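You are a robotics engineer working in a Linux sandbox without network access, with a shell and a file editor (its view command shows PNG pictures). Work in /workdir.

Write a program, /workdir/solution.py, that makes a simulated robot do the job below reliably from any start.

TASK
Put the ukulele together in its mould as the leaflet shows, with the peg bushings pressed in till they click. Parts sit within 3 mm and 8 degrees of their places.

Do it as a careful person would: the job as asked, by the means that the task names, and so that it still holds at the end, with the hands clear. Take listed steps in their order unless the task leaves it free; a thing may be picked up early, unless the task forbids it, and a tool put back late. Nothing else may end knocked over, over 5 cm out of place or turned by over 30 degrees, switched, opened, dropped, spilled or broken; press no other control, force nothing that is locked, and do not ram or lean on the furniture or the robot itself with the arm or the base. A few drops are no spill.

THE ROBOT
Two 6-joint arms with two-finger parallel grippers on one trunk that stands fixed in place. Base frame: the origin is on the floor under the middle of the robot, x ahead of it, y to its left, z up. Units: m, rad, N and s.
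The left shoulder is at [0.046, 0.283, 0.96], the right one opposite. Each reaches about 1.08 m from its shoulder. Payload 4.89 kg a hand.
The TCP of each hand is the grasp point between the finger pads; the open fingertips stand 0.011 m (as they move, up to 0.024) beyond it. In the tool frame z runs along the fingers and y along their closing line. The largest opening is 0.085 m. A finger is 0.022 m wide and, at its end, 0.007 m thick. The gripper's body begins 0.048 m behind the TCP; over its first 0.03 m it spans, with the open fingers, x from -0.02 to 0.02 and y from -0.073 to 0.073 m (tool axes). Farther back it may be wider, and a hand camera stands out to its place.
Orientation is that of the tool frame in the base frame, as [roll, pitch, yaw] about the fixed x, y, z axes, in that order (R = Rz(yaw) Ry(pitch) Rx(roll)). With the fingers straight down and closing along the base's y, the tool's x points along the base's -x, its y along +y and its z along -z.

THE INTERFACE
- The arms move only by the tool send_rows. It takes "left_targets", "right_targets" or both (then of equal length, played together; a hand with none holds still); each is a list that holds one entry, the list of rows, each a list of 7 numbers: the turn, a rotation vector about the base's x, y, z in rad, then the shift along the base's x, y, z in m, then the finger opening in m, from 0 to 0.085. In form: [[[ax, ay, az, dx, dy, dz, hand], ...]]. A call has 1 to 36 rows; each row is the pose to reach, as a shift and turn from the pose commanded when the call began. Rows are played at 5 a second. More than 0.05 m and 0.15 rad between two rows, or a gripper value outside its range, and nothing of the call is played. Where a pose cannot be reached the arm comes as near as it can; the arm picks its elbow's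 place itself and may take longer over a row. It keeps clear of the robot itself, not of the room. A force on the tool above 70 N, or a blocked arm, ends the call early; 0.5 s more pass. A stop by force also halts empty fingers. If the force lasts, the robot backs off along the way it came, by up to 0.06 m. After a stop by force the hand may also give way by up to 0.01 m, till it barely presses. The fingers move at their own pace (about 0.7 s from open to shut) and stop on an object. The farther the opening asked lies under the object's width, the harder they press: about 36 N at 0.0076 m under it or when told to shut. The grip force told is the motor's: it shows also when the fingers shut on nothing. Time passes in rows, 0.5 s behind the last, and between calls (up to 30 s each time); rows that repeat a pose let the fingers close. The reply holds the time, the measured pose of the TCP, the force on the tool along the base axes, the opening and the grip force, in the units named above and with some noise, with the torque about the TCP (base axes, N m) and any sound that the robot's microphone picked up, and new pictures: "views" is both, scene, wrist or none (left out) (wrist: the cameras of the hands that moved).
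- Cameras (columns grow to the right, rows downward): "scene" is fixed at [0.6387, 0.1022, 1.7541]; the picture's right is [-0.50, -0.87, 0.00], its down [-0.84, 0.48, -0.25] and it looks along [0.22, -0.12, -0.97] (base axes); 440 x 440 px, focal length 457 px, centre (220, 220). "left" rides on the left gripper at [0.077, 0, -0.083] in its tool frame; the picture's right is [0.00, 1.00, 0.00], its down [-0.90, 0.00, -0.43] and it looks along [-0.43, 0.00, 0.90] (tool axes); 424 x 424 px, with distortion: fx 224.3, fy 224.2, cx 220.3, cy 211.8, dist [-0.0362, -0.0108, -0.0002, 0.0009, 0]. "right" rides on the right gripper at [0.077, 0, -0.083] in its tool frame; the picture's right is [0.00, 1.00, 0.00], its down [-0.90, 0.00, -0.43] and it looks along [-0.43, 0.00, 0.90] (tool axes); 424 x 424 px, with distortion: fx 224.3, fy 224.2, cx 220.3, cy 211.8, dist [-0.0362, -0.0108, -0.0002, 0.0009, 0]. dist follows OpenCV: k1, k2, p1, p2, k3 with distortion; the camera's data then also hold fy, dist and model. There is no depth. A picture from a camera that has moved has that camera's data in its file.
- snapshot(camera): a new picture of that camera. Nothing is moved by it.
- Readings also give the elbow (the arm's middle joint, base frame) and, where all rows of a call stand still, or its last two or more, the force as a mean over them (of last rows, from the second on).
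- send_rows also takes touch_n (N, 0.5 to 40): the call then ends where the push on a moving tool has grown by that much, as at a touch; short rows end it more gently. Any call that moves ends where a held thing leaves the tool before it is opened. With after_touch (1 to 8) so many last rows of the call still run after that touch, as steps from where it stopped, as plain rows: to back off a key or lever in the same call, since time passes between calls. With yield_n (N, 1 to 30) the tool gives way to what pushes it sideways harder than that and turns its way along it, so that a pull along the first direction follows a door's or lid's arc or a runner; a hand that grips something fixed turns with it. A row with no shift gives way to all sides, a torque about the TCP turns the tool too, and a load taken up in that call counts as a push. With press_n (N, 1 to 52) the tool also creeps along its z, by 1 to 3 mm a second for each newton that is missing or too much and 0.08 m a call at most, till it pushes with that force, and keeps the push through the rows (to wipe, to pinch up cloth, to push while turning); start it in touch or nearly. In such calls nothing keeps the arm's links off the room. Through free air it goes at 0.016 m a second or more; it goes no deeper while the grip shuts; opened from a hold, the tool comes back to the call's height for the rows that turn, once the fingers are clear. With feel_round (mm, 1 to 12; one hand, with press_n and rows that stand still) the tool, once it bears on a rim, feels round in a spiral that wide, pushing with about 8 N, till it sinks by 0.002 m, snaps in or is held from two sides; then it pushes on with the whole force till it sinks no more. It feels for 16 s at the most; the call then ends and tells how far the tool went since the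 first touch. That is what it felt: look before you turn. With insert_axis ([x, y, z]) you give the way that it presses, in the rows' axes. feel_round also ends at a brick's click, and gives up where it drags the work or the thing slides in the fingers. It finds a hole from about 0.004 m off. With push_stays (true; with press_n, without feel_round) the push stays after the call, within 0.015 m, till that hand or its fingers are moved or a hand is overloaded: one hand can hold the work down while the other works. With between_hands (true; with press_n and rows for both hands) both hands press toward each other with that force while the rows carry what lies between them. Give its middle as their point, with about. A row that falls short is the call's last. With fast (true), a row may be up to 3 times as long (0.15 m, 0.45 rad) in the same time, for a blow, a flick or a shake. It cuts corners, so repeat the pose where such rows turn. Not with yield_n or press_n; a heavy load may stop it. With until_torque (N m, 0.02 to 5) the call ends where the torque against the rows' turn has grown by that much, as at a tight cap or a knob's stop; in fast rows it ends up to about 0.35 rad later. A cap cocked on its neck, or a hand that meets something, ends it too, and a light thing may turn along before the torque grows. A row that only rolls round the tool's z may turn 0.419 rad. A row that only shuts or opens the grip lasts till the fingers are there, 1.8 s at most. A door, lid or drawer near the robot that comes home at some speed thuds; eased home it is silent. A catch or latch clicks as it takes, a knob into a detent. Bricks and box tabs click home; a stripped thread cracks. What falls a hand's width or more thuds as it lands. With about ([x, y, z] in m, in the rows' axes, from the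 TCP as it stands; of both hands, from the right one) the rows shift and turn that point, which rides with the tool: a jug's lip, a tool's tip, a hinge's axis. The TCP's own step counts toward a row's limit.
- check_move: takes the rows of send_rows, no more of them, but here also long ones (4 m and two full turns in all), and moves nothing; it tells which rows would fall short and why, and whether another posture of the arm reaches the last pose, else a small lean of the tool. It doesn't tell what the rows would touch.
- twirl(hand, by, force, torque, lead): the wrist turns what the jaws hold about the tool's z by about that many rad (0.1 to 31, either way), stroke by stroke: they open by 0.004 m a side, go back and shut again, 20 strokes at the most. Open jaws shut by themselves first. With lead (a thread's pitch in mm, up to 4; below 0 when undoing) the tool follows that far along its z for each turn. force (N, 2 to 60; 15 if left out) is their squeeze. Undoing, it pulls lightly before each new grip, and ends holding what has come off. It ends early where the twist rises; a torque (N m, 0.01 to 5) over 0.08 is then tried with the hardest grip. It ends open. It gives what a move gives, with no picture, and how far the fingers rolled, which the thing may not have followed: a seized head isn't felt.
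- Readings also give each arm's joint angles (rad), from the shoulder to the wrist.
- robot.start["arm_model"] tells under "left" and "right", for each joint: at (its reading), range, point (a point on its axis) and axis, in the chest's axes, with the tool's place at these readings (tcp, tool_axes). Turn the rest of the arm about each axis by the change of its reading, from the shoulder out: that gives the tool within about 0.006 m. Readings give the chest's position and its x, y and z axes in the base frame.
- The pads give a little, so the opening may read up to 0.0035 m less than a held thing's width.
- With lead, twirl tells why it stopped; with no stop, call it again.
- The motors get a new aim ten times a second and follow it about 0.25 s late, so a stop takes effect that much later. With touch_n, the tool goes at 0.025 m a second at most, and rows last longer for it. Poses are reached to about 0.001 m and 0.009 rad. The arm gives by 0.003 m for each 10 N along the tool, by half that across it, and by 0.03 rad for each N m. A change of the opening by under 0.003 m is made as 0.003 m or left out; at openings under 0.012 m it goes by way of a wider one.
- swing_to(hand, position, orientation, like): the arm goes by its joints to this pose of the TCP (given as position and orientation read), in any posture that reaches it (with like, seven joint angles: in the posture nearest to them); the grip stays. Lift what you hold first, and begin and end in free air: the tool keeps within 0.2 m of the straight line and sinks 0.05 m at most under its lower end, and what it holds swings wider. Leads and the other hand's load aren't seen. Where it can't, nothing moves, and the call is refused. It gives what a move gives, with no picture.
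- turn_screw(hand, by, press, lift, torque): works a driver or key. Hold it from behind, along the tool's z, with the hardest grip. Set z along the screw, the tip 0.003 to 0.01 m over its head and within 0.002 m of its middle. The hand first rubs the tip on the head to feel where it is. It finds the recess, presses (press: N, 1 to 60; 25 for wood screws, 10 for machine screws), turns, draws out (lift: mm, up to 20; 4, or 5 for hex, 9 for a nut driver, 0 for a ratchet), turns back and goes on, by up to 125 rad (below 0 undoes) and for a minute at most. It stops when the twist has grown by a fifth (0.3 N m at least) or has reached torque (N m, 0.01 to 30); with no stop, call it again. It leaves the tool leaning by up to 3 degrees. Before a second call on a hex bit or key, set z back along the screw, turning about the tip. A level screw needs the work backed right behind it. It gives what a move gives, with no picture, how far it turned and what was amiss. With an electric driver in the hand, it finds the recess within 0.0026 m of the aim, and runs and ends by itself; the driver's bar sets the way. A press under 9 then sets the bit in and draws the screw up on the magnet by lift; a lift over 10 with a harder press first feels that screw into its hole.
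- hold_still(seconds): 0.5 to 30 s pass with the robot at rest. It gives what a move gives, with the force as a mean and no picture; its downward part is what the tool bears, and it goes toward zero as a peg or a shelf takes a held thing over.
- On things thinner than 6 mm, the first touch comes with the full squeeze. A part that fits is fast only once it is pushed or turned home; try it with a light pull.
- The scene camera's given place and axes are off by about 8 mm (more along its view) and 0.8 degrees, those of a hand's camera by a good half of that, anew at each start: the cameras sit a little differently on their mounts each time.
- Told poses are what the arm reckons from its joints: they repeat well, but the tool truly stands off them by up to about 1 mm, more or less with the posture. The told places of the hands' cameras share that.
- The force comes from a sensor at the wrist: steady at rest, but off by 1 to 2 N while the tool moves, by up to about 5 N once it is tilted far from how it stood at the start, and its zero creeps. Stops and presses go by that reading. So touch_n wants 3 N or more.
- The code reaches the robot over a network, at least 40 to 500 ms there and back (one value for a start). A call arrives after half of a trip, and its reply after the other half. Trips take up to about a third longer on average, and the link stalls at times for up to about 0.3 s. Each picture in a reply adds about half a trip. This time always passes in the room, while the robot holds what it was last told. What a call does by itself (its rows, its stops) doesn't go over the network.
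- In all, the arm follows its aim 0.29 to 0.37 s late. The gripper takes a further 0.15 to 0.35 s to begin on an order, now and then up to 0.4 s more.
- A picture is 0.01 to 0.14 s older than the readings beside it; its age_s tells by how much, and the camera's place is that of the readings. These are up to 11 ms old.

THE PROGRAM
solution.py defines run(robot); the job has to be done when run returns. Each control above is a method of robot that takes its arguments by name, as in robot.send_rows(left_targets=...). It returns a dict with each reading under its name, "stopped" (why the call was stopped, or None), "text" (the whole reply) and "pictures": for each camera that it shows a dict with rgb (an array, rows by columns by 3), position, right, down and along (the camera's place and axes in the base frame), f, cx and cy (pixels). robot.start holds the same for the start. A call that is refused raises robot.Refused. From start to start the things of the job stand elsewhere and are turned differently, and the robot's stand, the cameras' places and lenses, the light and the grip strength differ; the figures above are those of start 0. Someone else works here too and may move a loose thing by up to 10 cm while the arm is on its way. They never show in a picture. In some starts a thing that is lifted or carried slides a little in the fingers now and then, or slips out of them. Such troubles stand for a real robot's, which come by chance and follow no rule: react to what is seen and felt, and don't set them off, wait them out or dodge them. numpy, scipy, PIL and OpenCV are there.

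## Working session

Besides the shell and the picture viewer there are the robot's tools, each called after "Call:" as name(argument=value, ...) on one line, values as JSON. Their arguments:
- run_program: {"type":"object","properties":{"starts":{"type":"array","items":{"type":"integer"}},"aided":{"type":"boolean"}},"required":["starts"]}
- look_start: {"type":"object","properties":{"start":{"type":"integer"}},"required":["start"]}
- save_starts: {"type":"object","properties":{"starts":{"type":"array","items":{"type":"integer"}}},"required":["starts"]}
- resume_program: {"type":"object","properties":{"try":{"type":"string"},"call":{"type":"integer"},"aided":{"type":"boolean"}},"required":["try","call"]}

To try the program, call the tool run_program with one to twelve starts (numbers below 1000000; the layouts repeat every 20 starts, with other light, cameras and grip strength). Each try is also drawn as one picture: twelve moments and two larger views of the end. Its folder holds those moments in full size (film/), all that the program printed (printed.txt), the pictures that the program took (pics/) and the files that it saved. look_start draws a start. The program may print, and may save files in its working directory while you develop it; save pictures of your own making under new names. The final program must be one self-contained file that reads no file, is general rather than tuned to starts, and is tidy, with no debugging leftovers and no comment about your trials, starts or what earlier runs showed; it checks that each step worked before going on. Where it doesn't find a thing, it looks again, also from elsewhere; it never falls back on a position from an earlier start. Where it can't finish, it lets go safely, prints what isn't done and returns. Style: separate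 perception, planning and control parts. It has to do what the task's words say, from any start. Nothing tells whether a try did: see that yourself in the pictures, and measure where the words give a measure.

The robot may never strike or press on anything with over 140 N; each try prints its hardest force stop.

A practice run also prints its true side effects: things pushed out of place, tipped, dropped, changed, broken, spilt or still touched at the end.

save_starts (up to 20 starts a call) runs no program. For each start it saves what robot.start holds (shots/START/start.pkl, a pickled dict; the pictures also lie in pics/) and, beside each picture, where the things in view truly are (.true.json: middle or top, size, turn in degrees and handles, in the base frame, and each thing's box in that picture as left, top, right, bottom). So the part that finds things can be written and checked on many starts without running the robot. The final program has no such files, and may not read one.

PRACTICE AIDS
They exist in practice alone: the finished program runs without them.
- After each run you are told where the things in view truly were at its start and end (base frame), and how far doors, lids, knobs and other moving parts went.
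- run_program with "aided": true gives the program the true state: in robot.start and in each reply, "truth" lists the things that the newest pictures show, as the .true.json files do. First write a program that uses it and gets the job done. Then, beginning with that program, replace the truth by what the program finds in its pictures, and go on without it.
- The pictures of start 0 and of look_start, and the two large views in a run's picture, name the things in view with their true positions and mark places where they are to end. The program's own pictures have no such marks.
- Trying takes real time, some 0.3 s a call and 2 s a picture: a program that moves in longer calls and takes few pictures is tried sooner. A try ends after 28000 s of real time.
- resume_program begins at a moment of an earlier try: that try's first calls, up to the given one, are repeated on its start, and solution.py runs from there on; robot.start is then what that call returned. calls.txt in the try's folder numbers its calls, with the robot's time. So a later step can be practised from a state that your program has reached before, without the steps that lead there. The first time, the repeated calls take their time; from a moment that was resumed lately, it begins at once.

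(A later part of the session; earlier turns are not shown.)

```bash
cd /workdir/dev/src; cat e_kit.py
```

```text
@dataclass(eq=False)
class Pinch:
    """Where a part may be held (mm). Without a closing line it is round and any will do.

    'depth' is how far below the point the fingers reach, 'gap' how much wider they come.
    """
    point: tuple
    closing: np.ndarray | None
    width: float
    depth: float
    gap: float = 9.0
    cost: float = 0.0


@dataclass(eq=False)
class Kind:
    """The drawing of a part, with its underside at z = 0.

    'rests' are the heights (mm) above the bench at which it may stand, 'pocket' is how deep it
    stands in the tray, 'turns' the number of ways round that it fits (0: any) and 'grain' the
    mesh (mm) on which it is searched. 'slant' is how far (degrees) it may lie from level.
    """
    name: str
    shape: Shape
    pieces: list
    pinches: list = field(default_factory=list)
    rests: tuple = (0,)
    pocket: float = 0.0
    turns: int = 1
    grain: float = 3.0
    slant: float = 0.1
    in_hand: Shape | None = None

    def __post_init__(self):
        self.corners = np.concatenate(self.pieces)
        self.middle = (self.corners.min(0) + self.corners.max(0)) / 2
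        self.radius = np.linalg.norm(self.corners - self.middle, axis=1).max()


def mirrored(points):
    return np.r_[points, np.asarray(points)[::-1] * (1, -1)]


# The mould, the body, the soundboard and the neck share their x and y: x runs from the neck
# joint toward the tail.
WAIST = np.array([(0.55, 0), (0.71, 15), (1.87, 31.88), (4.93, 42.54), (12.63, 53.31), (25.27, 61.23),
                  (42, 64.15), (59.9, 61.59), (77.88, 55.55), (94.01, 52.26), (110.41, 55.45),
                  (130.38, 66.26), (152.04, 77.89), (178, 82.15), (202.09, 77.72), (220.28, 65.27),
                  (232.86, 46.37), (239.81, 22.25), (240.28, 0)]) * (1, -1)
HEAD = np.array([(-289.14, 0), (-285.5, 10.18), (-281.48, 20), (-276.96, 25.92), (-266, 28.06),
                 (-240, 27.83), (-217.96, 26.29), (-209.62, 24.26), (-204.59, 20)]) * (1, -1)
PEG_PLACES = [(x, y) for x in (-260.8, -223.85) for y in (15, -15)]
NOTCHES = [(42.88, 61), (178.81, 79)]
BRACE_SECTION = (7, 11.7)
NECK_DOWELS = (-170.62, -14.66)
PIN_ROW = (21, 7, -7, -21)
BOARD, NEST, REST, RIM = 12, 37.1, 51.7, 64.3
NECK_TOP, HEAD_TOP, BRIDGE_TOP = 52.1, 49.25, 8.5


def draw_mould():
    side, lining, inner = curve(WAIST, 3.0), curve(WAIST, 2.0), curve(WAIST, 7.5)
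    outlines = [box(x, y, 16.5, 7.05, NEST, DARKER) for x, y in PEG_PLACES]
    outlines += [
        box(-242.33, 0, 77.2, 60.5, NEST, LIGHTER, pitch=5, margin=4),
        Outline([(23.5, -45), (23.5, 45)], RIM, LIGHTER, closed=False, pitch=4),
        Outline([(227.5, 35), (227.5, -35)], RIM, LIGHTER, closed=False, pitch=4),
        *both_sides([(12.7, 0), (12.7, -9.7), (0, -7)], RIM, LIGHTER, pitch=1.5, margin=1.5)]
    for stretch in (lining[4:21], lining[25:60], lining[64:]):
        outlines += both_sides(stretch, RIM, LIGHTER, pitch=99)
    for x, y in NOTCHES:
        for cheek in ([(x - 3.75, -y), (x - 3.75, 4 - y)], [(x + 3.75, 4 - y), (x + 3.75, -y)]):
            outlines += both_sides(cheek, RIM, LIGHTER, pitch=1, margin=0.5)
    pieces = [block(-158, 0, 274, 71, 0, BOARD),
              prism(mirrored([(-21, -35), (-13, -84), (128, -94), (257, -94)]), 0, BOARD),
              block(-242.33, 0, 77.2, 60.5, BOARD, NEST), block(-159, 0, 24, 32, BOARD, REST),
              prism(mirrored(side[side[:, 0] < 24]), BOARD, RIM),
              prism(mirrored(side[side[:, 0] > 227]), BOARD, RIM)]
    for y in (-1, 1):
        pieces += [prism(np.r_[side[k:k + 5], inner[k:k + 5]] * (1, y), BOARD, RIM) for k in range(16, 80, 4)]
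        pieces += [turned((7, BOARD), (7, 74), x=x, y=y * out) for x, out in ((11.5, 58), (95, 56.5), (221, 72))]
    return Kind("mould", Shape(*outlines), pieces)


def draw_base_board():
    """What shows of the mould beside the neck."""
    return Shape(*both_sides([(-195, -35.2), (-23, -35.2)], BOARD, PALER, facing="none", pitch=4),
                 *both_sides([(-20.5, -40), (-14, -80)], BOARD, PALER, facing="none"),
                 *both_sides([(-11, -84.2), (20, -84.2)], BOARD, PALER, facing="none", pitch=3))


def draw_hollow():
    """The open body as it shows from afar: red inside its pale lining."""
    inner = curve(WAIST, 7.5, 36)
    inner = mirrored(inner[(inner[:, 0] > 23.5) & (inner[:, 0] < 228)])
    return Kind("body", Shape(Outline(inner, RIM, REDDER, pitch=9)), [prism(inner, 0, RIM)], grain=4)


def draw_soundboard():
    side = curve(WAIST)
    shape = Shape(ring(82.8, 0, 43.3, 2.5, DARKER, count=40),
                  *[ring(164.3, y, 4.8, 2.5, DARKER, count=10) for y in PIN_ROW],
                  *both_sides(side[3:], 2.5, LIGHTER, pitch=99, facing="none"),
                  *both_sides([(13.4, 0), (13.4, -10.56), (0, -7.75)], 2.5, LIGHTER, pitch=2, margin=1.5, facing="none"))
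    pieces = [prism(mirrored(bout[::3]), 0, 2.5) for bout in (side[side[:, 0] < 100], side[side[:, 0] > 90])]
    pinches = []
    for outer in mirrored(side[8:12]):
        closing = unit(np.array([82.8, 0]) - outer)
        width = np.linalg.norm(np.array([82.8, 0]) - outer) - 21
        pinches.append(Pinch((*(outer + closing * width / 2), 1.25), np.r_[closing, 0], width, 8, 12))
    return Kind("soundboard", shape, pieces, pinches, rests=(12, 0))


def dowel(x, y, foot):
    """A round-topped locating pin."""
    sections = [(3 * np.cos(angle), foot + 3.2 + 1.5 * np.sin(angle)) for angle in (0, 0.4, 0.8, 1.2, 1.5)]
    return Silhouette([turned((3, foot), *sections, x=x, y=y)], -REDDER, 0.8)


def draw_neck_top():
    """What the fretboard is lined up with."""
    return Shape(*[dowel(x, 0, NECK_TOP) for x in NECK_DOWELS],
                 *both_sides([(-190, -18.08), (-5, -22.4)], NECK_TOP, REDDER, facing="none", pitch=8))


def draw_neck():
    head = curve(HEAD, count=30)
    shape = Shape(*[ring(x, y, 8.3, HEAD_TOP, DARKER) for x, y in PEG_PLACES],
                  *[dowel(x, 0, NECK_TOP) for x in NECK_DOWELS],
                  *both_sides([(-190, -18.06), (0, -22.54), (0, -6), (12.07, -8.5), (12.07, 0)], NECK_TOP, REDDER,
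                              facing="none", pitch=3),
                  *both_sides(head, HEAD_TOP, REDDER, facing="none", pitch=99))
    pieces = [prism(mirrored(head[::3]), 37, HEAD_TOP), block(-197.3, 0, 3.6, 35, NECK_TOP, NECK_TOP + 3),
              prism(mirrored([(-205, -18), (0, -22.54)]), 32, NECK_TOP),
              block(-20, 0, 40, 43, 0, NECK_TOP), block(6, 0, 12, 17, 0, NECK_TOP)]
    return Kind("neck", shape, pieces, [Pinch((x, 0, NECK_TOP - 6), Y, 45 + x * 0.047, 10, 14) for x in (-115, -100)],
                slant=0.4)


def draw_fretboard():
    corners = mirrored([(-114.5, -17.96), (114.5, -23.51)])
    shape = Shape(Outline(corners, 4.7, REDDER, facing="none", pitch=4),
                  *[ring(x, 0, 4.6, 4.7, LIGHTER, count=10) for x in (-35.67, -6.63, 31.15, 81.22)],
                  *[ring(x, 0, 3.5, 4.7, DARKER, count=8) for x in (-95.3, 60.68)])
    pinches = [Pinch((x, 0, 3), Y, 41.5 + x * 0.048, 3.2, 12, abs(x) / 40) for x in (0, -20, 20)]
    return Kind("fretboard", shape, [prism(corners, 0, 5)], pinches, rests=(12, 0), grain=2)


def draw_bridge():
    body = block(0, 0, 24, 70, 0, BRIDGE_TOP)
    shape = Shape(Silhouette([body], REDDER, 2.5), box(-6, 0, 3.53, 50.7, BRIDGE_TOP, DARKER, pitch=3),
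                  *[ring(5.55, y, 5.1, BRIDGE_TOP, DARKER - REDDER, count=10) for y in PIN_ROW],
                  *[ring(0, y, 3.5, BRIDGE_TOP, DARKER - REDDER, count=8) for y in (-30, 30)])
    pinches = [Pinch((0, 0, 5.5), X, 24, 4.2), Pinch((0, 0, 5.5), Y, 70, 4.2)]
    return Kind("bridge", shape, [body], pinches, rests=(0, 14), grain=1.5)


def draw_bar(name, width, length, height, pinches, **more):
    body = block(0, 0, width, length, 0, height)
    return Kind(name, Shape(Silhouette([body], PALER, min(2.5, width / 2.5))), [body], pinches, turns=2,
                in_hand=Shape(Silhouette([body], EITHER, width / 8)), **more)


def draw_brace(name, length):
    width, height = BRACE_SECTION
    places = [y for y in np.arange(-60, 61, 10) if abs(y) < length / 2 - 12]
    pinches = [Pinch((0, y, z), closing, across, depth, cost=abs(y) / 30)
               for y in places for z, closing, across, depth in ((8, X, width, 4), (height / 2, Z, height, 2.8))]
    return draw_bar(name, width, length, height, pinches, rests=(8, 4, 0), grain=2, slant=4)


def draw_peg():
    pieces = [block(0, 0, 16, 6.4, 0, 11.6), turned((13.1, 11.6), (13.1, 26.2)), turned((5, 26.2), (5, 49.7))]
    shape = Shape(Silhouette(pieces[1:], EITHER), ring(0, 0, 13.1, 26.2, WARMER), ring(0, 0, 3, 49.7, LIGHTER, count=8))
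    in_hand = Shape(ring(0, 0, 13.1, 26.2, EITHER, count=24), ring(0, 0, 3.6, 49.7, LIGHTER, count=10))
    return Kind("tuning peg", shape, pieces, [Pinch((0, 0, 20), None, 13.1, 7)], rests=(5, 0), pocket=9, turns=2,
                grain=1.2, in_hand=in_hand)


def draw_bushing():
    pieces = [turned((7.8, 0), (7.8, 6.8)), turned((12.4, 6.8), (12.4, 9.7))]
    shape = Shape(Silhouette(pieces, PALER), ring(0, 0, 5.6, 9.7, DARKER, count=12))
    return Kind("peg bushing", shape, pieces, [Pinch((0, 0, 8.2), None, 12.4, 3.5, 7)], rests=(14, 0), turns=0, grain=1.2)


def draw_pin():
    egg = [(7.8 * np.sqrt(1 - t * t), 25.5 + 5.5 * t) for t in (-0.85, -0.7, -0.4, 0, 0.4, 0.7, 0.88)]
    pieces = [turned((4.2, 0), (4.5, 21)), turned(*egg)]
    shape = Shape(Silhouette(pieces, DARKER), ring(0, 0, 2.8, 30.3, LIGHTER, count=8))
    return Kind("bridge pin", shape, pieces, [Pinch((0, 0, 25.5), None, 7.8, 5)], rests=(4,), pocket=10, turns=0, grain=1.0)


def draw_tray():
    posts = [(x, 18) for x in (38, 74, 110, 146)]
    shape = Shape(box(0, 0, 341, 68, 14, np.array([0, -1.0, 1.0]), pitch=8, facing="none"),
                  *[ring(x, y, 4.5, 20, WARMER, count=8) for x, y in posts])
    return Kind("tray", shape, [block(0, 0, 341, 68, 0, 14), *[turned((5, 14), (5, 21), x=x, y=y) for x, y in posts]], grain=2)


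def draw_rack():
    shape = Shape(*[box(x, 0, 10, 56, 8, REDDER, pitch=3) for x in (-40, 40)], box(0, 0, 70, 18, 4, WARMER, pitch=4))
    return Kind("rack", shape, [block(-40, 0, 10, 56, 0, 8), block(40, 0, 10, 56, 0, 8), block(0, 0, 70, 18, 0, 4)],
                turns=2, grain=2)


MOULD, HOLLOW, TRAY, RACK = draw_mould(), draw_hollow(), draw_tray(), draw_rack()
SOUNDBOARD, NECK, FRETBOARD, BRIDGE = draw_soundboard(), draw_neck(), draw_fretboard(), draw_bridge()
SHORT_BRACE, LONG_BRACE = BRACES = draw_brace("short brace", 122), draw_brace("long brace", 158)
PEG, BUSHING, PIN = draw_peg(), draw_bushing(), draw_pin()
NUT = draw_bar("nut", 4.8, 35.5, 9.5, [Pinch((0, 0, 7.3), X, 4.8, 3)], rests=(11, 0), pocket=3, grain=1.2)
SADDLE = draw_bar("saddle", 3, 49.6, 11.3, [Pinch((0, 0, 8.8), X, 3, 3.6)], rests=(11, 0), pocket=3, grain=1.2)


@dataclass(eq=False)
class Step:
    """One part's way into its host. All heights are in millimetres.

    The part meets its host at 'entry' above its seat, where its 'keys' have to be within
    'play' of their places. It may be let go 'early' above its seat, and hides up to 'sunk'.
    A 'lead_in' lists the (x, z) by which it passes its seat on the way down, 'views' the
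    steps back and aside from which it is sighted, and 'nudge' is the force (N) that helps it over a rim.
    """
    kind: Kind
    host: Kind
    place: tuple
    entry: float
    keys: list
    play: float = 0.25
    early: float = 0.0
    drops: bool = False
    sunk: float = 0.0
    lead_in: tuple = ()
    views: tuple = ((22, 0),)
    nudge: float = 8.0
    landmarks: Shape | None = None

    @property
    def seat(self):
        return Pose(np.array(self.place) * MM)


def leaflet():
    """The steps in the order of the leaflet."""
    steps = [Step(kind, MOULD, (x, 0, RIM - 11.7), 11.7, [(0, -y), (0, y)], early=1.5, sunk=11)
             for kind, (x, y) in zip(BRACES, NOTCHES)]
    steps += [Step(SOUNDBOARD, MOULD, (0, 0, RIM), 9.7, [(10, 0), (220, 0)], play=0.45, early=3.5)]
    steps += [Step(PEG, MOULD, (x, y, NEST - 10.1), 10.1, [(-7, 0), (7, 0)], sunk=10.1) for x, y in PEG_PLACES]
    steps += [Step(NECK, MOULD, (0, 0, RIM + 2.5 - NECK_TOP), NECK_TOP, [(6, 0)], play=0.4,
                   lead_in=((-1.6, 42), (-0.4, 29)), nudge=0, landmarks=draw_base_board())]
    steps += [Step(BUSHING, NECK, (x, y, HEAD_TOP - 6.8), 19.6, [(0, 0)], play=0.3, early=8, drops=True, sunk=6.8)
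              for x, y in PEG_PLACES]
    steps += [Step(FRETBOARD, NECK, (-75.33, 0, NECK_TOP), 4.7, [(-95, 0), (61, 0)], play=0.3,
                   views=((130, 36), (22, 36)), landmarks=draw_neck_top()),
              Step(BRIDGE, SOUNDBOARD, (158.75, 0, 2.5), 4.5, [(0, -30), (0, 30)]),
              Step(NUT, NECK, (-192.7, 0, NECK_TOP), 5, [(0, -15), (0, 15)], early=1.5, sunk=3,
                   views=((42, 0),)),
              Step(SADDLE, BRIDGE, (-6, 0, BRIDGE_TOP - 5), 5, [(0, -24), (0, 24)], early=0.5, sunk=5,
                   views=((60, 0),))]
    steps += [Step(PIN, BRIDGE, (5.55, y, BRIDGE_TOP - 22.3), 22.3, [(0, 0)], early=8, drops=True, sunk=22.3) for y in PIN_ROW]
    return steps
```

```bash
cd /workdir/dev/src; cat f_picture.py g_search.py h_bench.py
```

```text
# ======================================================================================
# Perception
# ======================================================================================

EDGE_NOISE = 0.5


def told_pose(data):
    axes = np.transpose([data["right"], data["down"], data["along"]])
    return Pose(data["position"], Rotation.from_matrix(axes).as_matrix())


class Picture:
    """A picture with its lens and the pose of its camera (x right, y down, z ahead)."""

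    def __init__(self, data, camera, tool=None, opening=None):
        self.camera, self.tool, self.opening = camera, tool, opening
        self.rgb = np.asarray(data["rgb"], np.float32)
        self.log = np.log(cv2.GaussianBlur(self.rgb, (0, 0), 0.6) + 12)
        self.focal = np.array([data["f"], data.get("fy", data["f"])])
        self.centre = np.array([data["cx"], data["cy"]]) - 0.5
        self.distortion = np.array(data.get("dist", np.zeros(5)), float)
        self.clear = np.ones(self.rgb.shape[:2], np.uint8)

    def pixels(self, points):
        """Where points, given in the camera's frame, show in the picture."""
        depth = np.maximum(points[..., 2], 5 * MM)
        x, y = points[..., 0] / depth, points[..., 1] / depth
        k1, k2, p1, p2, k3 = self.distortion
        r = np.minimum(x * x + y * y, 3.0)
        gain = 1 + r * (k1 + r * (k2 + r * k3))
        bent = np.stack([x * gain + 2 * p1 * x * y + p2 * (r + 2 * x * x),
                         y * gain + p1 * (r + 2 * y * y) + 2 * p2 * x * y], -1)
        return bent * self.focal + self.centre

    def aim(self, mount):
        """Places the camera of a hand's picture on its mount, and hides the hand."""
        self.camera = self.tool @ mount
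        self.clear[:] = 1
        self.hide(self.tool, hand_pieces(self.opening))

    def uncovered(self):
        """A copy in which nothing is hidden."""
        other = copy(self)
        other.clear = np.ones_like(self.clear)
        return other

    def project(self, points):
        return self.pixels(self.camera.inv(points))

    def hide(self, pose, pieces, margin=2):
        """Notes that these pieces cover what lies behind them."""
        placed = self.camera.inv @ pose
        for piece in pieces:
            points = placed(piece)
            points = points[points[:, 2] > 0.01]
            if len(points) > 2:
                outline = cv2.convexHull(np.int32(np.rint(self.pixels(points))))
                cv2.fillConvexPoly(self.clear, outline, 0)
                cv2.polylines(self.clear, [outline], True, 0, 2 * margin + 1)

    def sample(self, image, pixels, how=cv2.INTER_LINEAR):
        grid = np.asarray(pixels, np.float32).reshape(len(pixels), -1, 2)
        values = cv2.remap(image, grid, None, how)
        return values.reshape(pixels.shape[:-1] + image.shape[2:])

    def shows(self, pixels):
        size = np.array(self.clear.shape[::-1])
        inside = np.all((pixels > 4) & (pixels < size - 5), -1)
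        return inside & (self.sample(self.clear, pixels, cv2.INTER_NEAREST) > 0)

    def view_of(self, point):
        """How well a point shows: 0 if not at all, more from near and from above."""
        sight = self.camera.p - point
        return float(self.shows(self.project(point[None]))[0] * unit(sight)[2] ** 2 / np.linalg.norm(sight))

    def normals(self, edges, placed):
        """The pixels of the edges of a part (placed in the camera's frame) and their normals."""
        at = self.pixels(placed(edges.point))
        along = self.pixels(placed(edges.point + edges.tangent * 0.2 * MM)) - at
        out = self.pixels(placed(edges.point + edges.outward * 0.2 * MM)) - at
        normal = unit(along[:, ::-1] * (1, -1))
        return at, normal * np.where(np.sum(normal * out, 1) < 0, -1, 1)[:, None]

    def find_edges(self, at, normal, tint, span):
        """Looks along each normal for a step of the right tint.

        Returns how far out each step lies, in pixels, and a weight that is 0 where none is.
        """
        offsets = np.arange(-span - 1.5, span + 1.6, 0.5)
        line = at[:, None] + offsets[None, :, None] * normal[:, None]
        side = normal[:, None, ::-1] * (0.7, -0.7)
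        colour = sum(self.sample(self.rgb, line + k * side, cv2.INTER_CUBIC) for k in (-1, 0, 1)) / 3
        log = np.log(np.maximum(colour, 0) + 12)
        change = log[:, :-4] - log[:, 4:]
        right_way = np.einsum("nkc,nc->nk", change, tint)
        right_way += ~tint.any(1)[:, None] * np.abs(change).mean(2)
        slope = np.linalg.norm(colour[:, :-4] + colour[:, 1:-3] - colour[:, 3:-1] - colour[:, 4:], axis=2)
        offsets = offsets[2:-2]
        peak = (slope[:, 1:-1] >= slope[:, :-2]) & (slope[:, 1:-1] > slope[:, 2:])
        merit = np.sqrt(np.maximum(right_way[:, 1:-1], 0)) * peak
        merit *= np.exp(-0.5 * (offsets[1:-1] / (0.8 * span)) ** 2)
        best = np.argmax(merit, 1) + 1
        rows = np.arange(len(at))
        low, mid, high = (slope[rows, best + k] for k in (-1, 0, 1))
        between = 0.25 * (low - high) / np.minimum(low - 2 * mid + high, -1e-6)
        weight = np.clip((right_way[rows, best] - 0.04) / 0.12, 0, 1) * peak[rows, best - 1]
        return offsets[best] + np.clip(between, -0.25, 0.25), weight


@dataclass
class Fit:
    """What a fit found: its values, the share of edges matched and how sure the values are."""
    values: np.ndarray
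    match: float
    seen: int
    spread: np.ndarray


def fit_edges(views, prior, spans=(5, 3, 2, 1.5, 1.5), start=None):
    """Finds the values that lay model edges on the edges in pictures.

    Each view is (picture, shape, place), where place(values) is the pose of the shape in
    that camera's frame. The values are expected near 0, give or take 'prior'.
    """
    prior = np.asarray(prior, float)
    values = np.zeros(len(prior)) if start is None else np.array(start, float)
    free = np.flatnonzero(prior > 0)
    spread = prior.copy()
    for span in spans:
        slopes, offsets, weights = [np.zeros((0, len(free)))], [np.zeros(0)], [np.zeros(0)]
        for picture, shape, place in views:
            placed = place(values)
            edges = shape(placed.inv.p)
            edges = edges.only(picture.shows(picture.pixels(placed(edges.point))))
            if not len(edges.point):
                continue
            at, normal = picture.normals(edges, placed)
            offset, weight = picture.find_edges(at, normal, edges.tint, span)
            steps = np.eye(len(prior))[free] * 1e-5
            moved = [picture.pixels(place(values + step)(edges.point)) - at for step in steps]
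            slopes.append(np.einsum("pnk,nk->np", np.reshape(moved, (-1, len(at), 2)), normal) / 1e-5)
            offsets.append(offset)
            weights.append(weight)
        slope, offset, weight = map(np.concatenate, (slopes, offsets, weights))
        step = np.zeros(len(free))
        for softness in (1.0, 0.5, 0.3, 0.25, 0.25):
            miss = offset - slope @ step
            trust = weight / (1 + (miss / (softness * span)) ** 2) ** 2 / EDGE_NOISE ** 2
            normal_matrix = slope.T @ (slope * trust[:, None]) + np.diag(prior[free] ** -2)
            step = np.linalg.solve(normal_matrix,
                                   slope.T @ (trust * offset) - values[free] / prior[free] ** 2)
        values[free] += step
        spread[free] = np.sqrt(np.diag(np.linalg.inv(normal_matrix)))
    matched = (np.abs(offset - slope @ step) < 0.8) & (weight > 0.2)
    return Fit(values, float(matched.sum() / max(len(matched), 1)), len(matched), spread)


def refit(shape, pose, pivot, pictures, prior, spans=(4, 2.5, 1.5, 1.5), start=None):
    """Moves the pose about the pivot's axes till the shape lies on its edges in the pictures."""
    local = pivot.inv @ pose
    views = [(picture, shape, lambda twist, eye=picture.camera.inv: eye @ pivot.nudged(twist) @ local)
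             for picture in pictures]
    fit = fit_edges(views, prior, spans, start)
    return pivot.nudged(fit.values) @ local, fit


def sureness(across, up, tilt, yaw):
    """A prior for refit, from millimetres and degrees."""
    return np.array([across * MM, across * MM, up * MM, tilt * DEG, tilt * DEG, yaw * DEG])


class Chart:
    """The edges of some pictures, laid onto level planes over a rectangle of the bench."""

    def __init__(self, pictures, low, high, grain):
        self.pictures, self.low, self.grain = pictures, np.array(low[:2]), grain
        xs, ys = (np.arange(a, b, grain) for a, b in zip(low[:2], high[:2]))
        self.cells = np.stack(np.meshgrid(xs, ys), -1)
        self.planes, self.slopes = {}, {}

    def plane(self, level):
        """Each picture's log colours on this plane, with how well it sees each cell."""
        if level not in self.planes:
            coarse = np.dstack([self.cells[::4, ::4], np.full(self.cells[::4, ::4].shape[:2], level)])
            self.planes[level] = []
            for picture in self.pictures:
                sight = picture.camera.p - coarse
                maps = np.dstack([picture.project(coarse), unit(sight)[..., 2] ** 4]).astype(np.float32)
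                maps = cv2.warpAffine(maps, np.array([[4.0, 0, 0], [0, 4, 0]]), self.cells.shape[1::-1],
                                      borderMode=cv2.BORDER_REPLICATE)
                weight = picture.shows(maps[..., :2]) * maps[..., 2]
                if weight.any():
                    blur = 0.4 * self.grain * picture.focal[0] / abs(sight[0, 0, 2])
                    colours = picture.sample(cv2.GaussianBlur(picture.log, (0, 0), blur), maps[..., :2])
                    self.planes[level].append((colours, weight))
        return self.planes[level]

    def slope(self, level, tint):
        """The direction in which the tint falls off on this plane, of length near 1 at an edge."""
        if (level, tint) not in self.slopes:
            total, weights = np.zeros((2, *self.cells.shape[:2]), np.float32), 0.02
            for colours, weight in self.plane(level):
                grey = colours @ np.float32(tint)
                fall = np.array([cv2.Sobel(grey, cv2.CV_32F, *way, scale=-1 / 8) for way in ((1, 0), (0, 1))])
                total += fall * (weight / (np.hypot(*fall) + 0.025))
                weights = weights + weight
            self.slopes[level, tint] = total / weights
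        return self.slopes[level, tint]


def balanced(edges):
    """A choice of the edges, with shares such that a part's ends count as much as its sides."""
    main = np.linalg.eigh(edges.outward.T @ edges.outward)[1][:, 2]
    is_side = np.abs(edges.outward @ main) > 0.7
    groups = [np.flatnonzero(member) for member in (is_side, ~is_side)]
    groups = [group[::len(group) // 40 + 1] for group in groups]
    return edges.only(np.concatenate(groups)), np.concatenate([np.full(len(group), 0.5 / len(group)) for group in groups])


def search(pictures, kind, stances, low, high, count=1, yaws=None):
    """The likeliest poses of a part whose middle lies between two corners, with their scores.

    A stance is a pose of the part with its middle over the origin; it is tried at the given
    yaws, else at all.
    """
    grain = kind.grain * MM
    pad = int(kind.radius / grain) + 2
    chart = Chart(pictures, np.subtract(low, pad * grain), np.add(high, pad * grain), grain)
    rows, columns = np.array(chart.cells.shape[:2]) - 2 * pad
    best, choice, tried = np.full((rows, columns), -1, np.float32), np.zeros((rows, columns), int), []
    for stance in stances:
        edges = kind.shape(stance.inv(stance.p * Z + Z))
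        edges, shares = balanced(edges.only(edges.tint.any(1)))
        points, normals = stance(edges.point), unit(edges.outward @ stance.R.T * (1, 1, 0)) * shares[:, None]
        slopes = [chart.slope(round(z / 0.003) * 0.003, tuple(tint)) for z, tint in zip(points[:, 2], edges.tint)]
        arm = np.hypot(*points[:, :2].T).max()
        span = 2 * np.pi / (kind.turns or 1) if stance.tilt < 0.1 else 2 * np.pi
        every = np.arange(0, span, 1.4 * grain / arm) if arm > 0.008 else [0.0]
        for yaw in every if yaws is None else yaws:
            spin = Pose.level((0, 0, 0), yaw)
            score = np.zeros((rows, columns), np.float32)
            for (i, j, _), normal, slope in zip(np.rint(spin(points) / grain).astype(int) + pad, spin(normals), slopes):
                for axis in (0, 1):
                    cv2.scaleAdd(slope[axis, j:j + rows, i:i + columns], normal[axis], score, score)
            choice[score > best] = len(tried)
            np.maximum(best, score, out=best)
            tried.append(spin @ stance)
    found = []
    for _ in range(count):
        row, column = np.unravel_index(best.argmax(), best.shape)
        place = chart.cells[row + pad, column + pad]
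        found.append((float(best[row, column]), tried[choice[row, column]].shifted(np.r_[place, 0])))
        cv2.circle(best, (int(column), int(row)), int(min(kind.radius, 0.009) / grain) + 1, -1, -1)
    return found


def standing(kind, height, R=np.eye(3)):
    """The stance of a part that is turned by R and rests at this height."""
    return Pose(np.r_[-(R @ kind.middle)[:2], height - (kind.corners @ R[2]).min()], R)


def pivot_of(kind, pose):
    """Level axes at the part's middle."""
    return Pose.level(pose(kind.middle), bearing(pose.R[:, 1]) - np.pi / 2)


def find_mould(scene):
    """The pose of the mould, roughly, from the scene camera's picture."""
    eye, along = scene.camera.p, scene.camera.R[:, 2]
    found = []
    for height in np.arange(0.55, 0.96, 0.05):
        middle = eye + along * (height - eye[2]) / along[2]
        found += search([scene], HOLLOW, [standing(HOLLOW, height)], middle - 0.4, middle + 0.4)
    pose = max(found, key=lambda entry: entry[0])[1]
    ray = unit(pose(HOLLOW.middle) - eye)
    tries = [pose.shifted(ray * step) for step in np.arange(-0.06, 0.061, 0.02)]
    fits = [refit(MOULD.shape, start, pivot_of(HOLLOW, start), [scene], sureness(15, 20, 0, 3), (3, 2, 1.5, 1))
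            for start in tries]
    return max(fits, key=lambda entry: entry[1].match)


MOUNT_PRIOR = np.array([4, 4, 8, 7, 7, 7]) * MM


def fit_fingers(picture):
    """How a hand's camera sits, from the look of its fingers alone, as a twist of the mount."""
    views = [(picture, finger_edges(picture.opening), lambda twist: CAMERA_MOUNT.nudged(twist).inv)]
    sideways = (-7, -3.5, 0, 3.5, 7)
    starts = [np.r_[x, y, z, 0, 0, 0] * MM for x in sideways for y in sideways for z in (-14, -7, 0, 7, 14)]
    fits = [fit_edges(views, MOUNT_PRIOR * (1, 1, 1, 0, 0, 0), (4, 2), start) for start in starts]
    fits = [fit_edges(views, MOUNT_PRIOR, (3, 2, 1.5), fit.values) for fit in sorted(fits, key=lambda f: -f.match)[:8]]
    return max(fits, key=lambda fit: fit.match).values


def calibrate(pictures, mould):
    """Finds how a hand's camera sits, and where the mould stands, from several views of it."""
    fingers = [picture.uncovered() for picture in pictures[:3]]
    twist = fit_fingers(fingers[0])
    for picture in pictures:
        picture.aim(CAMERA_MOUNT.nudged(twist))
    middle = mould(MOULD.middle)
    stances = [standing(MOULD, mould.p[2] + step) for step in np.arange(-30, 31, 7.5) * MM]
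    mould = search(pictures, MOULD, stances, middle - 0.045, middle + 0.045, yaws=mould.yaw + np.arange(-4, 4.1, 0.5) * DEG)[0][1]
    views = [(picture, finger_edges(picture.opening), lambda v: CAMERA_MOUNT.nudged(v[:6]).inv) for picture in fingers]
    views += [(picture, MOULD.shape,
               lambda v, tool=picture.tool: (tool @ CAMERA_MOUNT.nudged(v[:6])).inv @ mould.nudged(v[6:]))
              for picture in pictures]
    fit = fit_edges(views, np.r_[MOUNT_PRIOR, sureness(5, 5, 0.03, 1)], (6, 4, 3, 2, 1.5, 1.5), np.r_[twist, np.zeros(6)])
    found = mould.nudged(fit.values[6:])
    return CAMERA_MOUNT.nudged(fit.values[:6]), Pose.level(found.p, found.yaw), fit


@dataclass(eq=False)
class Thing:
    kind: Kind
    pose: Pose
    seated: bool = False

    @property
    def middle(self):
        return self.pose(self.kind.middle)

    @property
    def pieces(self):
        return [self.pose(piece) for piece in self.kind.pieces]


def cover(picture, things, level):
    """Hides what the things cover of all that lies under this level."""
    picture.hide(Pose(), [np.maximum(piece, (-9, -9, level)) for thing in things for piece in thing.pieces
                          if piece[:, 2].max() > level + 1.5 * MM], margin=1)


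def best_views(pictures, point, count=3):
    return sorted(pictures, key=lambda picture: -picture.view_of(point))[:count]


def spot(pictures, kind, stances, low, high, count=1):
    """The poses of up to count parts of a kind between two corners, best first."""
    loose = kind.slant > 1
    prior = np.array([3 * MM, 3 * MM, (2 if loose else 0.3) * MM, kind.slant * DEG, min(kind.slant, 0.4) * DEG, 5 * DEG])
    found = []
    for score, pose in search(pictures, kind, stances, low, high, count + 4):
        if score > 0.35:
            pose, fit = refit(kind.shape.above(kind.pocket), pose, pivot_of(kind, pose),
                              best_views(pictures, pose(kind.middle)), prior, (6, 4, 3, 2, 1.5)[0 if loose else 2:])
            if fit.match > 0.5:
                found.append((score * fit.match, pose))
    chosen = []
    for _, pose in sorted(found, key=lambda entry: -entry[0]):
        if all(np.linalg.norm(pose(kind.middle) - other(kind.middle)) > 0.007 for other in chosen):
            chosen.append(pose)
    return chosen[:count]


class Bench:
    """What is known to stand on the bench."""
    SEARCH_ORDER = [SOUNDBOARD, NECK, TRAY, FRETBOARD, RACK, LONG_BRACE, SHORT_BRACE, BRIDGE, SADDLE, NUT,
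                    BUSHING, PEG, PIN]
    AREA = np.array([(-400, -320, 0), (300, 160, 0)]) * MM

    def __init__(self, mould):
        self.mould, self.floor = mould, mould.p[2]
        self.things = [Thing(MOULD, mould, seated=True)]

    def of_kind(self, kind, seated):
        return [thing for thing in self.things if thing.kind is kind and thing.seated == seated]

    def missing(self, kind):
        return (4 if kind in (PEG, BUSHING, PIN) else 1) - sum(thing.kind is kind for thing in self.things)

    def pieces(self, without=None):
        return [piece for thing in self.things if thing is not without for piece in thing.pieces]

    def holds(self, points):
        """Whether the points lie over the part of the bench that belongs to the job."""
        local = self.mould.inv(points)[:, :2]
        return bool(np.all((local > self.AREA[0, :2]) & (local < self.AREA[1, :2])))

    def stances(self, kind):
        found = [standing(kind, self.floor + rest * MM) for rest in kind.rests]
        if kind in BRACES:
            found += [standing(kind, self.floor + rest * MM, turn(Y * np.pi / 2)) for rest in (0, 8)]
        return found

    def take_stock(self, pictures, kinds=SEARCH_ORDER, around=None):
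        """Looks in the pictures for all that is missing, on the whole bench or around a point."""
        corners = self.mould(self.AREA)
        low, high = (corners.min(0), corners.max(0)) if around is None else (around - 0.13, around + 0.13)
        masked = []
        for kind in filter(self.missing, kinds):
            for thing in self.things:
                if thing not in masked and thing.kind not in (TRAY, RACK):
                    masked.append(thing)
                    for picture in pictures:
                        picture.hide(thing.pose, thing.kind.pieces, margin=0)
            for pose in spot(pictures, kind, self.stances(kind), low, high, self.missing(kind)):
                self.things.append(Thing(kind, self.squared(kind, pose)))

    def squared(self, kind, pose):
        """A peg in the tray hides its button, but the pocket holds that along the tray."""
        for tray in self.of_kind(TRAY, False):
            if kind is PEG and pose.p[2] > self.floor + 2 * MM:
                return Pose.level(pose.p, tray.pose.yaw)
        return pose


def relocate(thing, pictures, bench):
    """The pose of a loose thing that should still lie where it was; None if it doesn't."""
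    kind = thing.kind
    for picture in pictures:
        cover(picture, [other for other in bench.things if other is not thing], thing.pose(kind.corners)[:, 2].max())
    slant = kind.slant * DEG if len(pictures) > 1 else min(kind.slant, 0.4) * DEG
    yaw = 0 if kind.radius < 0.03 and kind.pinches[0].closing is None else 2 * DEG
    prior = [2 * MM, 2 * MM, 0.4 * MM + 0.02 * slant, slant, min(slant, 0.3 * DEG), yaw]
    pose, fit = refit(kind.shape.above(kind.pocket), thing.pose, pivot_of(kind, thing.pose), pictures, prior,
                      (6, 4, 2.5, 1.5, 1.5))
    return pose if fit.match > 0.5 and fit.seen > 10 else None


def measure_held(picture, kind, expected, point):
    """The pose of a part that should be in the fingers; None if it doesn't show there."""
    pivot = Pose.level(expected(point), bearing(picture.tool.R[:, 1]) - np.pi / 2)
    sway = 2 * DEG if kind is PIN else 0.5 * DEG
    prior = [1.5 * MM, 0.5 * MM, 0.4 * MM, sway, max(sway, 0.8 * DEG), 0.5 * DEG]
    pose, fit = refit(kind.in_hand or kind.shape.on_any_ground, expected, pivot, [picture], prior, (4, 3, 2, 1.5, 1.5))
    return pose if fit.match > 0.4 and fit.seen > 2 else None


def measure_host(pictures, shape, pose, point):
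    """Where a seated part is, as these pictures have it, most surely near the point."""
    prior = sureness(1.2, 0.6, 0.15, 0.3)
    found, fit = refit(shape, pose, Pose(point, pose.R), pictures, prior, (4, 3, 2, 1.5, 1.5))
    return found if fit.match > 0.4 and fit.seen > 10 else pose


def measure_seated(picture, step, seat):
    """The pose of a part that should be in its seat; None if it doesn't show there."""
    kind = step.kind
    yaw = 2 if kind.pinches[0].closing is not None else 0
    pose, fit = refit(kind.shape.above(step.sunk).on_any_ground, seat, pivot_of(kind, seat), [picture],
                      sureness(1.5, 0.5, 0.3, yaw), (4, 3, 2, 1.5, 1.5))
    return pose if fit.match > 0.45 and fit.seen > 5 else None
```

```bash
cd /workdir/dev/src; cat m_kinematics.py n_relief.py o_grips.py
```

```text
# ======================================================================================
# Planning
# ======================================================================================

def leaning(azimuth, lean, camera_ahead=True):
    """A tool that points down and by 'lean' toward 'azimuth', and closes across that way.

    With the camera ahead, a lean of 25 degrees makes it look straight down.
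    """
    down = np.diag([1.0, -1, -1] if camera_ahead else [-1.0, 1, -1])
    return turn(Z * azimuth) @ turn(-Y * lean) @ down


def looking(target, distance, R):
    """The tool pose with orientation R whose camera sees the target clear above the fingers."""
    camera = Pose(R=R) @ CAMERA_MOUNT
    return Pose(target - camera(unit([0, -0.27, 1]) * distance), R)


class Kinematics:
    """One arm in closed form.

    A posture is the azimuth of the arm's plane, the place of the first wrist joint in that
    plane, and the three wrist angles. Between two postures in reach, all lie in reach.
    """
    SPIN_MARGIN = 0.02
    STRETCH_MARGIN = 0.005

    def __init__(self, start, side):
        model = start["arm_model"][side]
        chest = Pose(start["chest position"], np.transpose(start["chest axes"]))
        base, shoulder, _, elbow, wrist, bend, _ = chest(np.array(model["point"]))
        across = chest.R @ model["axis"][1]
        across *= np.sign(across[1])
        tcp, along = chest(model["tcp"]), chest.R @ model["tool_axes"][2]
        self.base = base
        self.offset = (bend - base) @ across
        self.hand = (tcp - bend) @ along
        self.link = np.linalg.norm(tcp - self.hand * along - bend)
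        self.span = sum(np.linalg.norm(np.cross(a - b, across)) for a, b in ((elbow, shoulder), (wrist, elbow)))
        self.spin = model["range"][6][1]

    def posture(self, pose):
        along = pose.R[:, 2]
        centre = pose.p - self.hand * along - self.base
        azimuth = bearing(centre) - np.arcsin(self.offset / max(np.hypot(*centre[:2]), 0.2))
        ahead, across = heading(azimuth), heading(azimuth + np.pi / 2)
        link = unit(np.cross(along, across))
        wrist = centre - self.link * link
        return np.array([azimuth, wrist @ ahead, wrist[2], np.arctan2(link[2], link @ ahead),
                         np.arcsin(along @ across), np.arctan2(link @ pose.R[:, 1], -link @ pose.R[:, 0])])

    def pose(self, posture):
        azimuth, out, up, pitch, bend, spin = posture
        ahead, across = heading(azimuth), heading(azimuth + np.pi / 2)
        link = np.cos(pitch) * ahead + np.sin(pitch) * Z
        along = np.cos(bend) * np.cross(across, link) + np.sin(bend) * across
        R = np.c_[-link, np.cross(link, along), along] @ turn(Z * spin)
        centre = out * ahead + up * Z + self.offset * across + self.link * link
        return Pose(self.base + centre + self.hand * along, R)

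    def reaches(self, *poses):
        for pose in poses:
            _, out, up, pitch, bend, spin = self.posture(pose)
            if (not 0.25 < np.hypot(out, up) < self.span - self.STRETCH_MARGIN or abs(bend) > 1.2
                    or abs(spin) > self.spin - self.SPIN_MARGIN or not -1.0 < pitch < 1.7):
                return False
        return True

    def in_reach(self, pose):
        """The pose, drawn toward the shoulder if it is too far."""
        posture = self.posture(pose)
        posture[1:3] *= min(1.0, (self.span - self.STRETCH_MARGIN) / np.hypot(*posture[1:3]))
        return self.pose(posture)

    def route(self, start, end):
        """Poses from start to end, a row apart, that begin and end gently."""
        a, b = self.posture(start), self.posture(end)
        probe = [self.pose(a + (b - a) * k / 8) for k in range(9)]
        steps = [p.inv @ q for p, q in zip(probe, probe[1:])]
        rows = 8 * max(max(np.linalg.norm(s.p) / 0.046, np.linalg.norm(turn_vector(s.R)) / 0.14) for s in steps)
        pace = np.ones(int(rows) + 2)
        pace[[0, -1]] = 0.5
        return [self.pose(a + (b - a) * part) for part in np.cumsum(pace) / pace.sum()]


def vantage(model, target, distance, swing=-22 * DEG):
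    """A tool pose in reach that looks at the target as steeply as may be, or None.

    The tool is swung out of the arm's plane, since the wrist's spin ends in that plane.
    """
    for lean in np.arange(10, 62, 3) * DEG:
        pose = looking(target, distance, leaning(bearing(target - model.base) + swing, lean))
        if model.reaches(pose):
            return pose
    return None


def cloud(pieces, pitch):
    """Points all over convex pieces, about a pitch apart."""
    found = []
    for piece in pieces:
        faces = piece[ConvexHull(piece, qhull_options="QJ").simplices]
        count = int(np.ptp(piece, axis=0).max() / pitch) + 2
        shares = np.array([(i, j, count - i - j) for i in range(count + 1) for j in range(count + 1 - i)]) / count
        points = np.r_[piece, (shares @ faces).reshape(-1, 3)]
        found.append(points[np.unique(np.floor(points / pitch), axis=0, return_index=True)[1]])
        found.append(piece)
    return np.concatenate(found)


@lru_cache(maxsize=None)
def hand_cloud(opening_mm):
    """Points on the two fingers, and on the rest of the hand."""
    pieces = hand_pieces(opening_mm * MM)
    return cloud(pieces[:4], 2 * MM), cloud(pieces[4:] + [CAMERA_HOUSING], 8 * MM)


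@lru_cache(maxsize=None)
def part_cloud(kind):
    return cloud(kind.pieces, max(kind.radius / 15, 2 * MM))


class Relief:
    """How high things stand on the bench, as a map."""
    CORNER, SIZE = np.array([0.2, -0.8]), (1600, 1200)

    def __init__(self, floor, pieces):
        self.heights = np.full(self.SIZE, floor, np.float32)
        for piece in sorted(pieces, key=lambda piece: piece[:, 2].max()):
            outline = cv2.convexHull(np.int32((piece[:, :2] - self.CORNER) / MM * 16))
            cv2.fillConvexPoly(self.heights, outline, float(max(piece[:, 2].max(), floor)), shift=4)
        self.widened = {0: self.heights}

    def height(self, points, margin_mm=0):
        """The height of the highest thing within the margin of each point."""
        if margin_mm not in self.widened:
            disc = cv2.getStructuringElement(cv2.MORPH_ELLIPSE, (2 * margin_mm + 1,) * 2)
            self.widened[margin_mm] = cv2.dilate(self.heights, disc)
        cells = np.clip(np.rint((points[..., :2] - self.CORNER) / MM).astype(int), 0, np.array(self.SIZE[::-1]) - 1)
        return self.widened[margin_mm][cells[..., 1], cells[..., 0]]

    def clearance(self, points, margin_mm=0):
        return float(np.min(points[..., 2] - self.height(points, margin_mm)))


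def straight(start, end, pace):
    """Poses along a straight line, at most a pace apart."""
    distance, angle = start.apart(end)
    count = int(max(distance / pace, angle / 0.12)) + 1
    return [start.toward(end, k / count) for k in range(1, count + 1)]


def safe_route(model, relief, start, end, points):
    """A route that rises just enough for the points, given in the tool frame, to clear everything."""
    def raised(pose, level):
        return model.in_reach(pose.shifted(Z * max(0.0, level - pose(points)[:, 2].min())))

    for level in relief.heights.min() + np.arange(0.0, 0.26, 0.025):
        first, last = raised(start, level), raised(end, level)
        across = model.route(first, last)
        checked = [first] + across
        checked += [a.toward(b, 0.5) for a, b in zip(checked, across)]
        if all(relief.clearance(pose(points), 10) > 0.018 for pose in checked):
            break
    rise = model.route(start, first) if np.linalg.norm(first.p - start.p) > MM else []
    sink = model.route(last, end) if np.linalg.norm(last.p - end.p) > MM else []
    return rise + rise[-1:] + across + across[-1:] * bool(sink) + sink


def clear_of(relief, pose, points, margin):
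    """The pose, raised if need be so that the points are the margin above everything."""
    return pose.shifted(Z * max(0.0, margin - relief.clearance(pose(points), 4)))


RELEASE_GAP = 6 * MM
STEP_BACK = 0.022
DEEPER = 1.6


@dataclass
class Grip:
    """A way to hold a part: the pinch and the tool's pose in the part's frame.

    Where the closing pads have yet to roll and turn the part, 'before' is the tool's pose as the
    part lies, 'wider' how much more the fingers open, and 'risk' what speaks against it.
    """
    pinch: Pinch
    tool: Pose
    before: Pose | None = None
    wider: float = 0.0
    risk: float = 0.0

    def __post_init__(self):
        self.before = self.before or self.tool
        self.point, self.width = np.array(self.pinch.point) * MM, self.pinch.width * MM
        self.opening = min(self.width + self.pinch.gap * MM + self.wider, WIDEST)

    @property
    def awkwardness(self):
        """Low if, with the part upright, the tool stands steeply and the camera looks straight down."""
        sight = unit(self.tool(CAMERA_MOUNT.p) - self.point)
        return ((np.arccos(sight[2]) / (20 * DEG)) ** 2 + (np.arccos(-self.tool.R[2, 2]) / (30 * DEG)) ** 2
                + self.pinch.cost)


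@dataclass
class Plan:
    """Which hand seats a part and how; if the other hand fetches it, with what grip and where they meet."""
    side: str
    grip: Grip
    seat: Pose
    fetch: Grip | None = None
    meeting: Pose | None = None


def other_side(side):
    return "left" if side == "right" else "right"


def closing_lines(pinch):
    if pinch.closing is None:
        return [heading(angle) for angle in np.arange(0, 360, 15) * DEG]
    return [pinch.closing, -pinch.closing]


def pinching(point, R, width, depth):
    """The tool pose that has the point well inside the pads, whose lowest corner is depth under it."""
    inset = min(depth / (abs(R[2, 0]) + abs(R[2, 2])), FINGER_WIDTH / 2)
    return Pose(point - R @ [-np.sign(R[2, 0]) * (FINGER_WIDTH / 2 - inset), 0, fingertip(width) - inset], R)


def grips_from_above(kind, pose, shallow=1.0):
    """All grips by which the part may be taken as it lies."""
    for pinch in kind.pinches:
        point = pose(np.array(pinch.point) * MM)
        for closing in closing_lines(pinch):
            across = pose.R @ closing
            if abs(across[2]) < 0.2:
                down = unit(across * across[2] - Z)
                for lean in np.arange(-46, 47, 4) * DEG:
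                    along = turn(across * lean) @ down
                    R = np.c_[np.cross(across, along), across, along]
                    tool = pinching(point, R, pinch.width * MM, pinch.depth * shallow * MM)
                    yield Grip(pinch, pose.inv @ tool)


def pinched(grip, tool):
    """The tool's pose in the part's frame once the closing pads have centred and squared the part."""
    R = tool.R
    if grip.pinch.closing is not None:
        R = turn_between(R[:, 1], grip.tool.R[:, 1]) @ R
    lever = tool.inv(grip.point) * (1, 0, 1)
    return Pose(grip.point - R @ lever, R)


def ahead(tool):
    """The level direction that is up in the picture of the tool's camera."""
    return unit(np.cross(Z, tool.R[:, 1]))


def way_out(tool):
    """The steepest way up between the pads."""
    return unit(Z - tool.R[:, 1] * tool.R[2, 1])


def stepped_back(tool, rise, back=STEP_BACK):
    """The pose from which the camera sees what was between the fingers."""
    return tool.shifted(way_out(tool) * rise - back * ahead(tool))


def fits(tool, openings, relief, own, early=0.0):
    """Whether the fingers clear the relief, and the rest of the hand the part's own relief too."""
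    for opening in openings:
        fingers, rest = map(tool, hand_cloud(round(opening / MM)))
        if (relief.clearance(fingers, 1) < 0.4 * MM - early
                or min(relief.clearance(rest, 4), own.clearance(rest, 4)) < 4 * MM):
            return False
    return True


def strain(model, tool, rise):
    """How far the wrist is from its usual spin; infinite if this pose or the view of it is out of reach."""
    if not model.reaches(tool, tool.shifted(way_out(tool) * rise), stepped_back(tool, rise + 0.01)):
        return np.inf
    return 0.4 * abs(model.posture(tool)[5] + 2.6)


def seats_of(step, host):
    """The poses that the part may take in its host."""
    turns = step.kind.turns or 24
    return [host @ step.seat @ Pose(R=turn(Z * 2 * np.pi * k / turns)) for k in range(turns)]


class Planner:
    """Chooses how a part is held, so that the hand fits both where it lies and where it goes."""

    def __init__(self, bench, models, thing, step, host):
        self.bench, self.models, self.thing, self.step = bench, models, thing, step
        self.seats = seats_of(step, host)
        self.relief = Relief(bench.floor, bench.pieces(without=thing))
        self.own = Relief(bench.floor, thing.pieces)
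        self.own_seated = Relief(bench.floor, Thing(thing.kind, self.seats[0]).pieces)

    def plan(self):
        """The best plan, or None."""
        kind, pose = self.thing.kind, self.thing.pose
        for shallow in (1.0, 0.7):
            if plan := self.one_handed(list(grips_from_above(kind, pose, shallow))):
                return plan
        if kind in BRACES:
            return self.two_handed([*grips_from_above(kind, pose), *self.slanted_grips()])
        return None

    def taking(self, side, grip):
        tool = self.thing.pose @ grip.before
        cost = strain(self.models[side], tool, 0.045) + grip.risk
        return cost if cost < np.inf and fits(tool, (grip.width, grip.opening), self.relief, self.own) else np.inf

    def seating(self, side, grip):
        """The cost and the seat for the easiest way to put the part in with this grip."""
        if grip.tool.R[2, 2] > -0.5:
            return np.inf, None
        costs = [strain(self.models[side], seat @ grip.tool, self.step.entry * MM + 0.02) for seat in self.seats]
        for k in np.argsort(costs):
            if costs[k] < np.inf and fits(self.seats[k] @ grip.tool, (grip.width, grip.width + RELEASE_GAP),
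                                          self.relief, self.own_seated, self.step.early * MM):
                return costs[k] + grip.awkwardness, self.seats[k]
        return np.inf, None

    def one_handed(self, grips):
        best, lowest = None, np.inf
        for grip in sorted(grips, key=lambda grip: grip.awkwardness + grip.risk):
            for side in self.models:
                if grip.awkwardness + grip.risk < lowest and (cost := self.taking(side, grip)) < lowest:
                    effort, seat = self.seating(side, grip)
                    if cost + effort < lowest:
                        best, lowest = Plan(side, grip, seat), cost + effort
        return best

    def slanted_grips(self):
        """Grips for a brace that lies too far off to be taken squarely: the closing pads roll and turn it."""
        pose = self.thing.pose
        axis = pose.R[:, 1] * -np.sign(pose.R[1, 1])
        for grip in grips_from_above(self.thing.kind, pose, DEEPER):
            square, point = pose @ grip.tool, pose(grip.point)
            for skew in np.array([0, 6, 12]) * DEG:
                swung = Pose(point, turn(Z * skew)) @ pose.shifted(-point)
                if skew and not self.has_room(swung):
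                    break
                for roll in np.arange(4, 41, 3) * DEG:
                    tool = Pose(point, turn(Z * skew) @ turn(axis * roll)) @ square.shifted(-point)
                    if any(strain(model, tool, 0.045) < np.inf for model in self.models.values()):
                        yield from self.fitted(grip, tool, roll, skew)
                        break

    def has_room(self, pose):
        points = pose(part_cloud(self.thing.kind))
        return self.bench.holds(points) and self.relief.clearance(points) > -1.5 * MM

    def fitted(self, grip, tool, roll, skew):
        """The slanted grip, drawn back till the lower finger is clear, if it still has a bite."""
        pose, up = self.thing.pose, way_out(tool)
        wider = 0.008 * np.sin(roll) + 0.02 * np.sin(skew) - 4 * MM
        tool = tool.shifted(tool.R[:, 1] * tool.R[2, 1] * 2 * MM)
        fingers = tool(hand_cloud(round((grip.opening + wider) / MM))[0])
        back = max(0.0, 0.6 * MM - self.relief.clearance(fingers, 1)) / up[2]
        bite = (DEEPER * grip.pinch.depth + 3.5 * np.cos(roll)) * MM - back - grip.width / 2 * np.sin(roll)
        if bite > 2.5 * MM:
            before = pose.inv @ tool.shifted(up * back)
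            risk = (roll / (25 * DEG)) ** 2 + (skew / (15 * DEG)) ** 2 + (2.5 * MM / bite) ** 2
            yield Grip(grip.pinch, pinched(grip, before), before, wider, risk)

    def two_handed(self, grips):
        """A plan in which one hand fetches the part and hands it to the other."""
        for side in ("right", "left"):
            firsts = [(self.taking(other_side(side), grip), grip) for grip in grips]
            seconds = [(*self.seating(side, grip), grip) for grip in grips_from_above(self.thing.kind, Pose())]
            pairs = [(a + b, fetch, grip, seat) for a, fetch in firsts if a < np.inf for b, seat, grip in seconds
                     if b < np.inf and abs(fetch.point[1] - grip.point[1]) > 0.035]
            for _, fetch, grip, seat in sorted(pairs, key=lambda pair: pair[0]):
                if hands_apart(fetch, grip) and (meeting := self.meeting(side, fetch, grip)):
                    return Plan(side, grip, seat, fetch, meeting)
        return None

    def meeting(self, side, fetch, grip):
        """A pose for the part in front of the chest at which both hands reach it from above."""
        left, right = (grip, fetch) if side == "left" else (fetch, grip)
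        across = Y * np.sign(left.point[1] - right.point[1])
        up = -unit((fetch.tool.R[:, 2] + grip.tool.R[:, 2]) * (1, 0, 1))
        for yaw in np.array([0, 15, -15, 30, -30]) * DEG:
            pose = Pose([0.64, 0, self.bench.floor + 0.2], turn(Z * yaw) @ np.array([np.cross(across, up), across, up]))
            if max(strain(self.models[side], pose @ grip.tool, 0.06),
                   strain(self.models[other_side(side)], pose @ fetch.tool, 0.06)) < np.inf:
                return pose
        return None


def hands_apart(fetch, grip):
    """Whether two hands that hold one part stay clear of each other as they come and go."""
    giver, taker = (np.concatenate(hand_cloud(round(way.opening / MM) + 6)) for way in (fetch, grip))
    tree, taker = cKDTree(fetch.tool(giver[::7])), grip.tool(taker)
    if tree.query(taker[::7], distance_upper_bound=0.02)[0].min() < 0.016:
        return False
    return cKDTree(fetch.tool(giver)).query(taker, distance_upper_bound=0.02)[0].min() > 0.016
```

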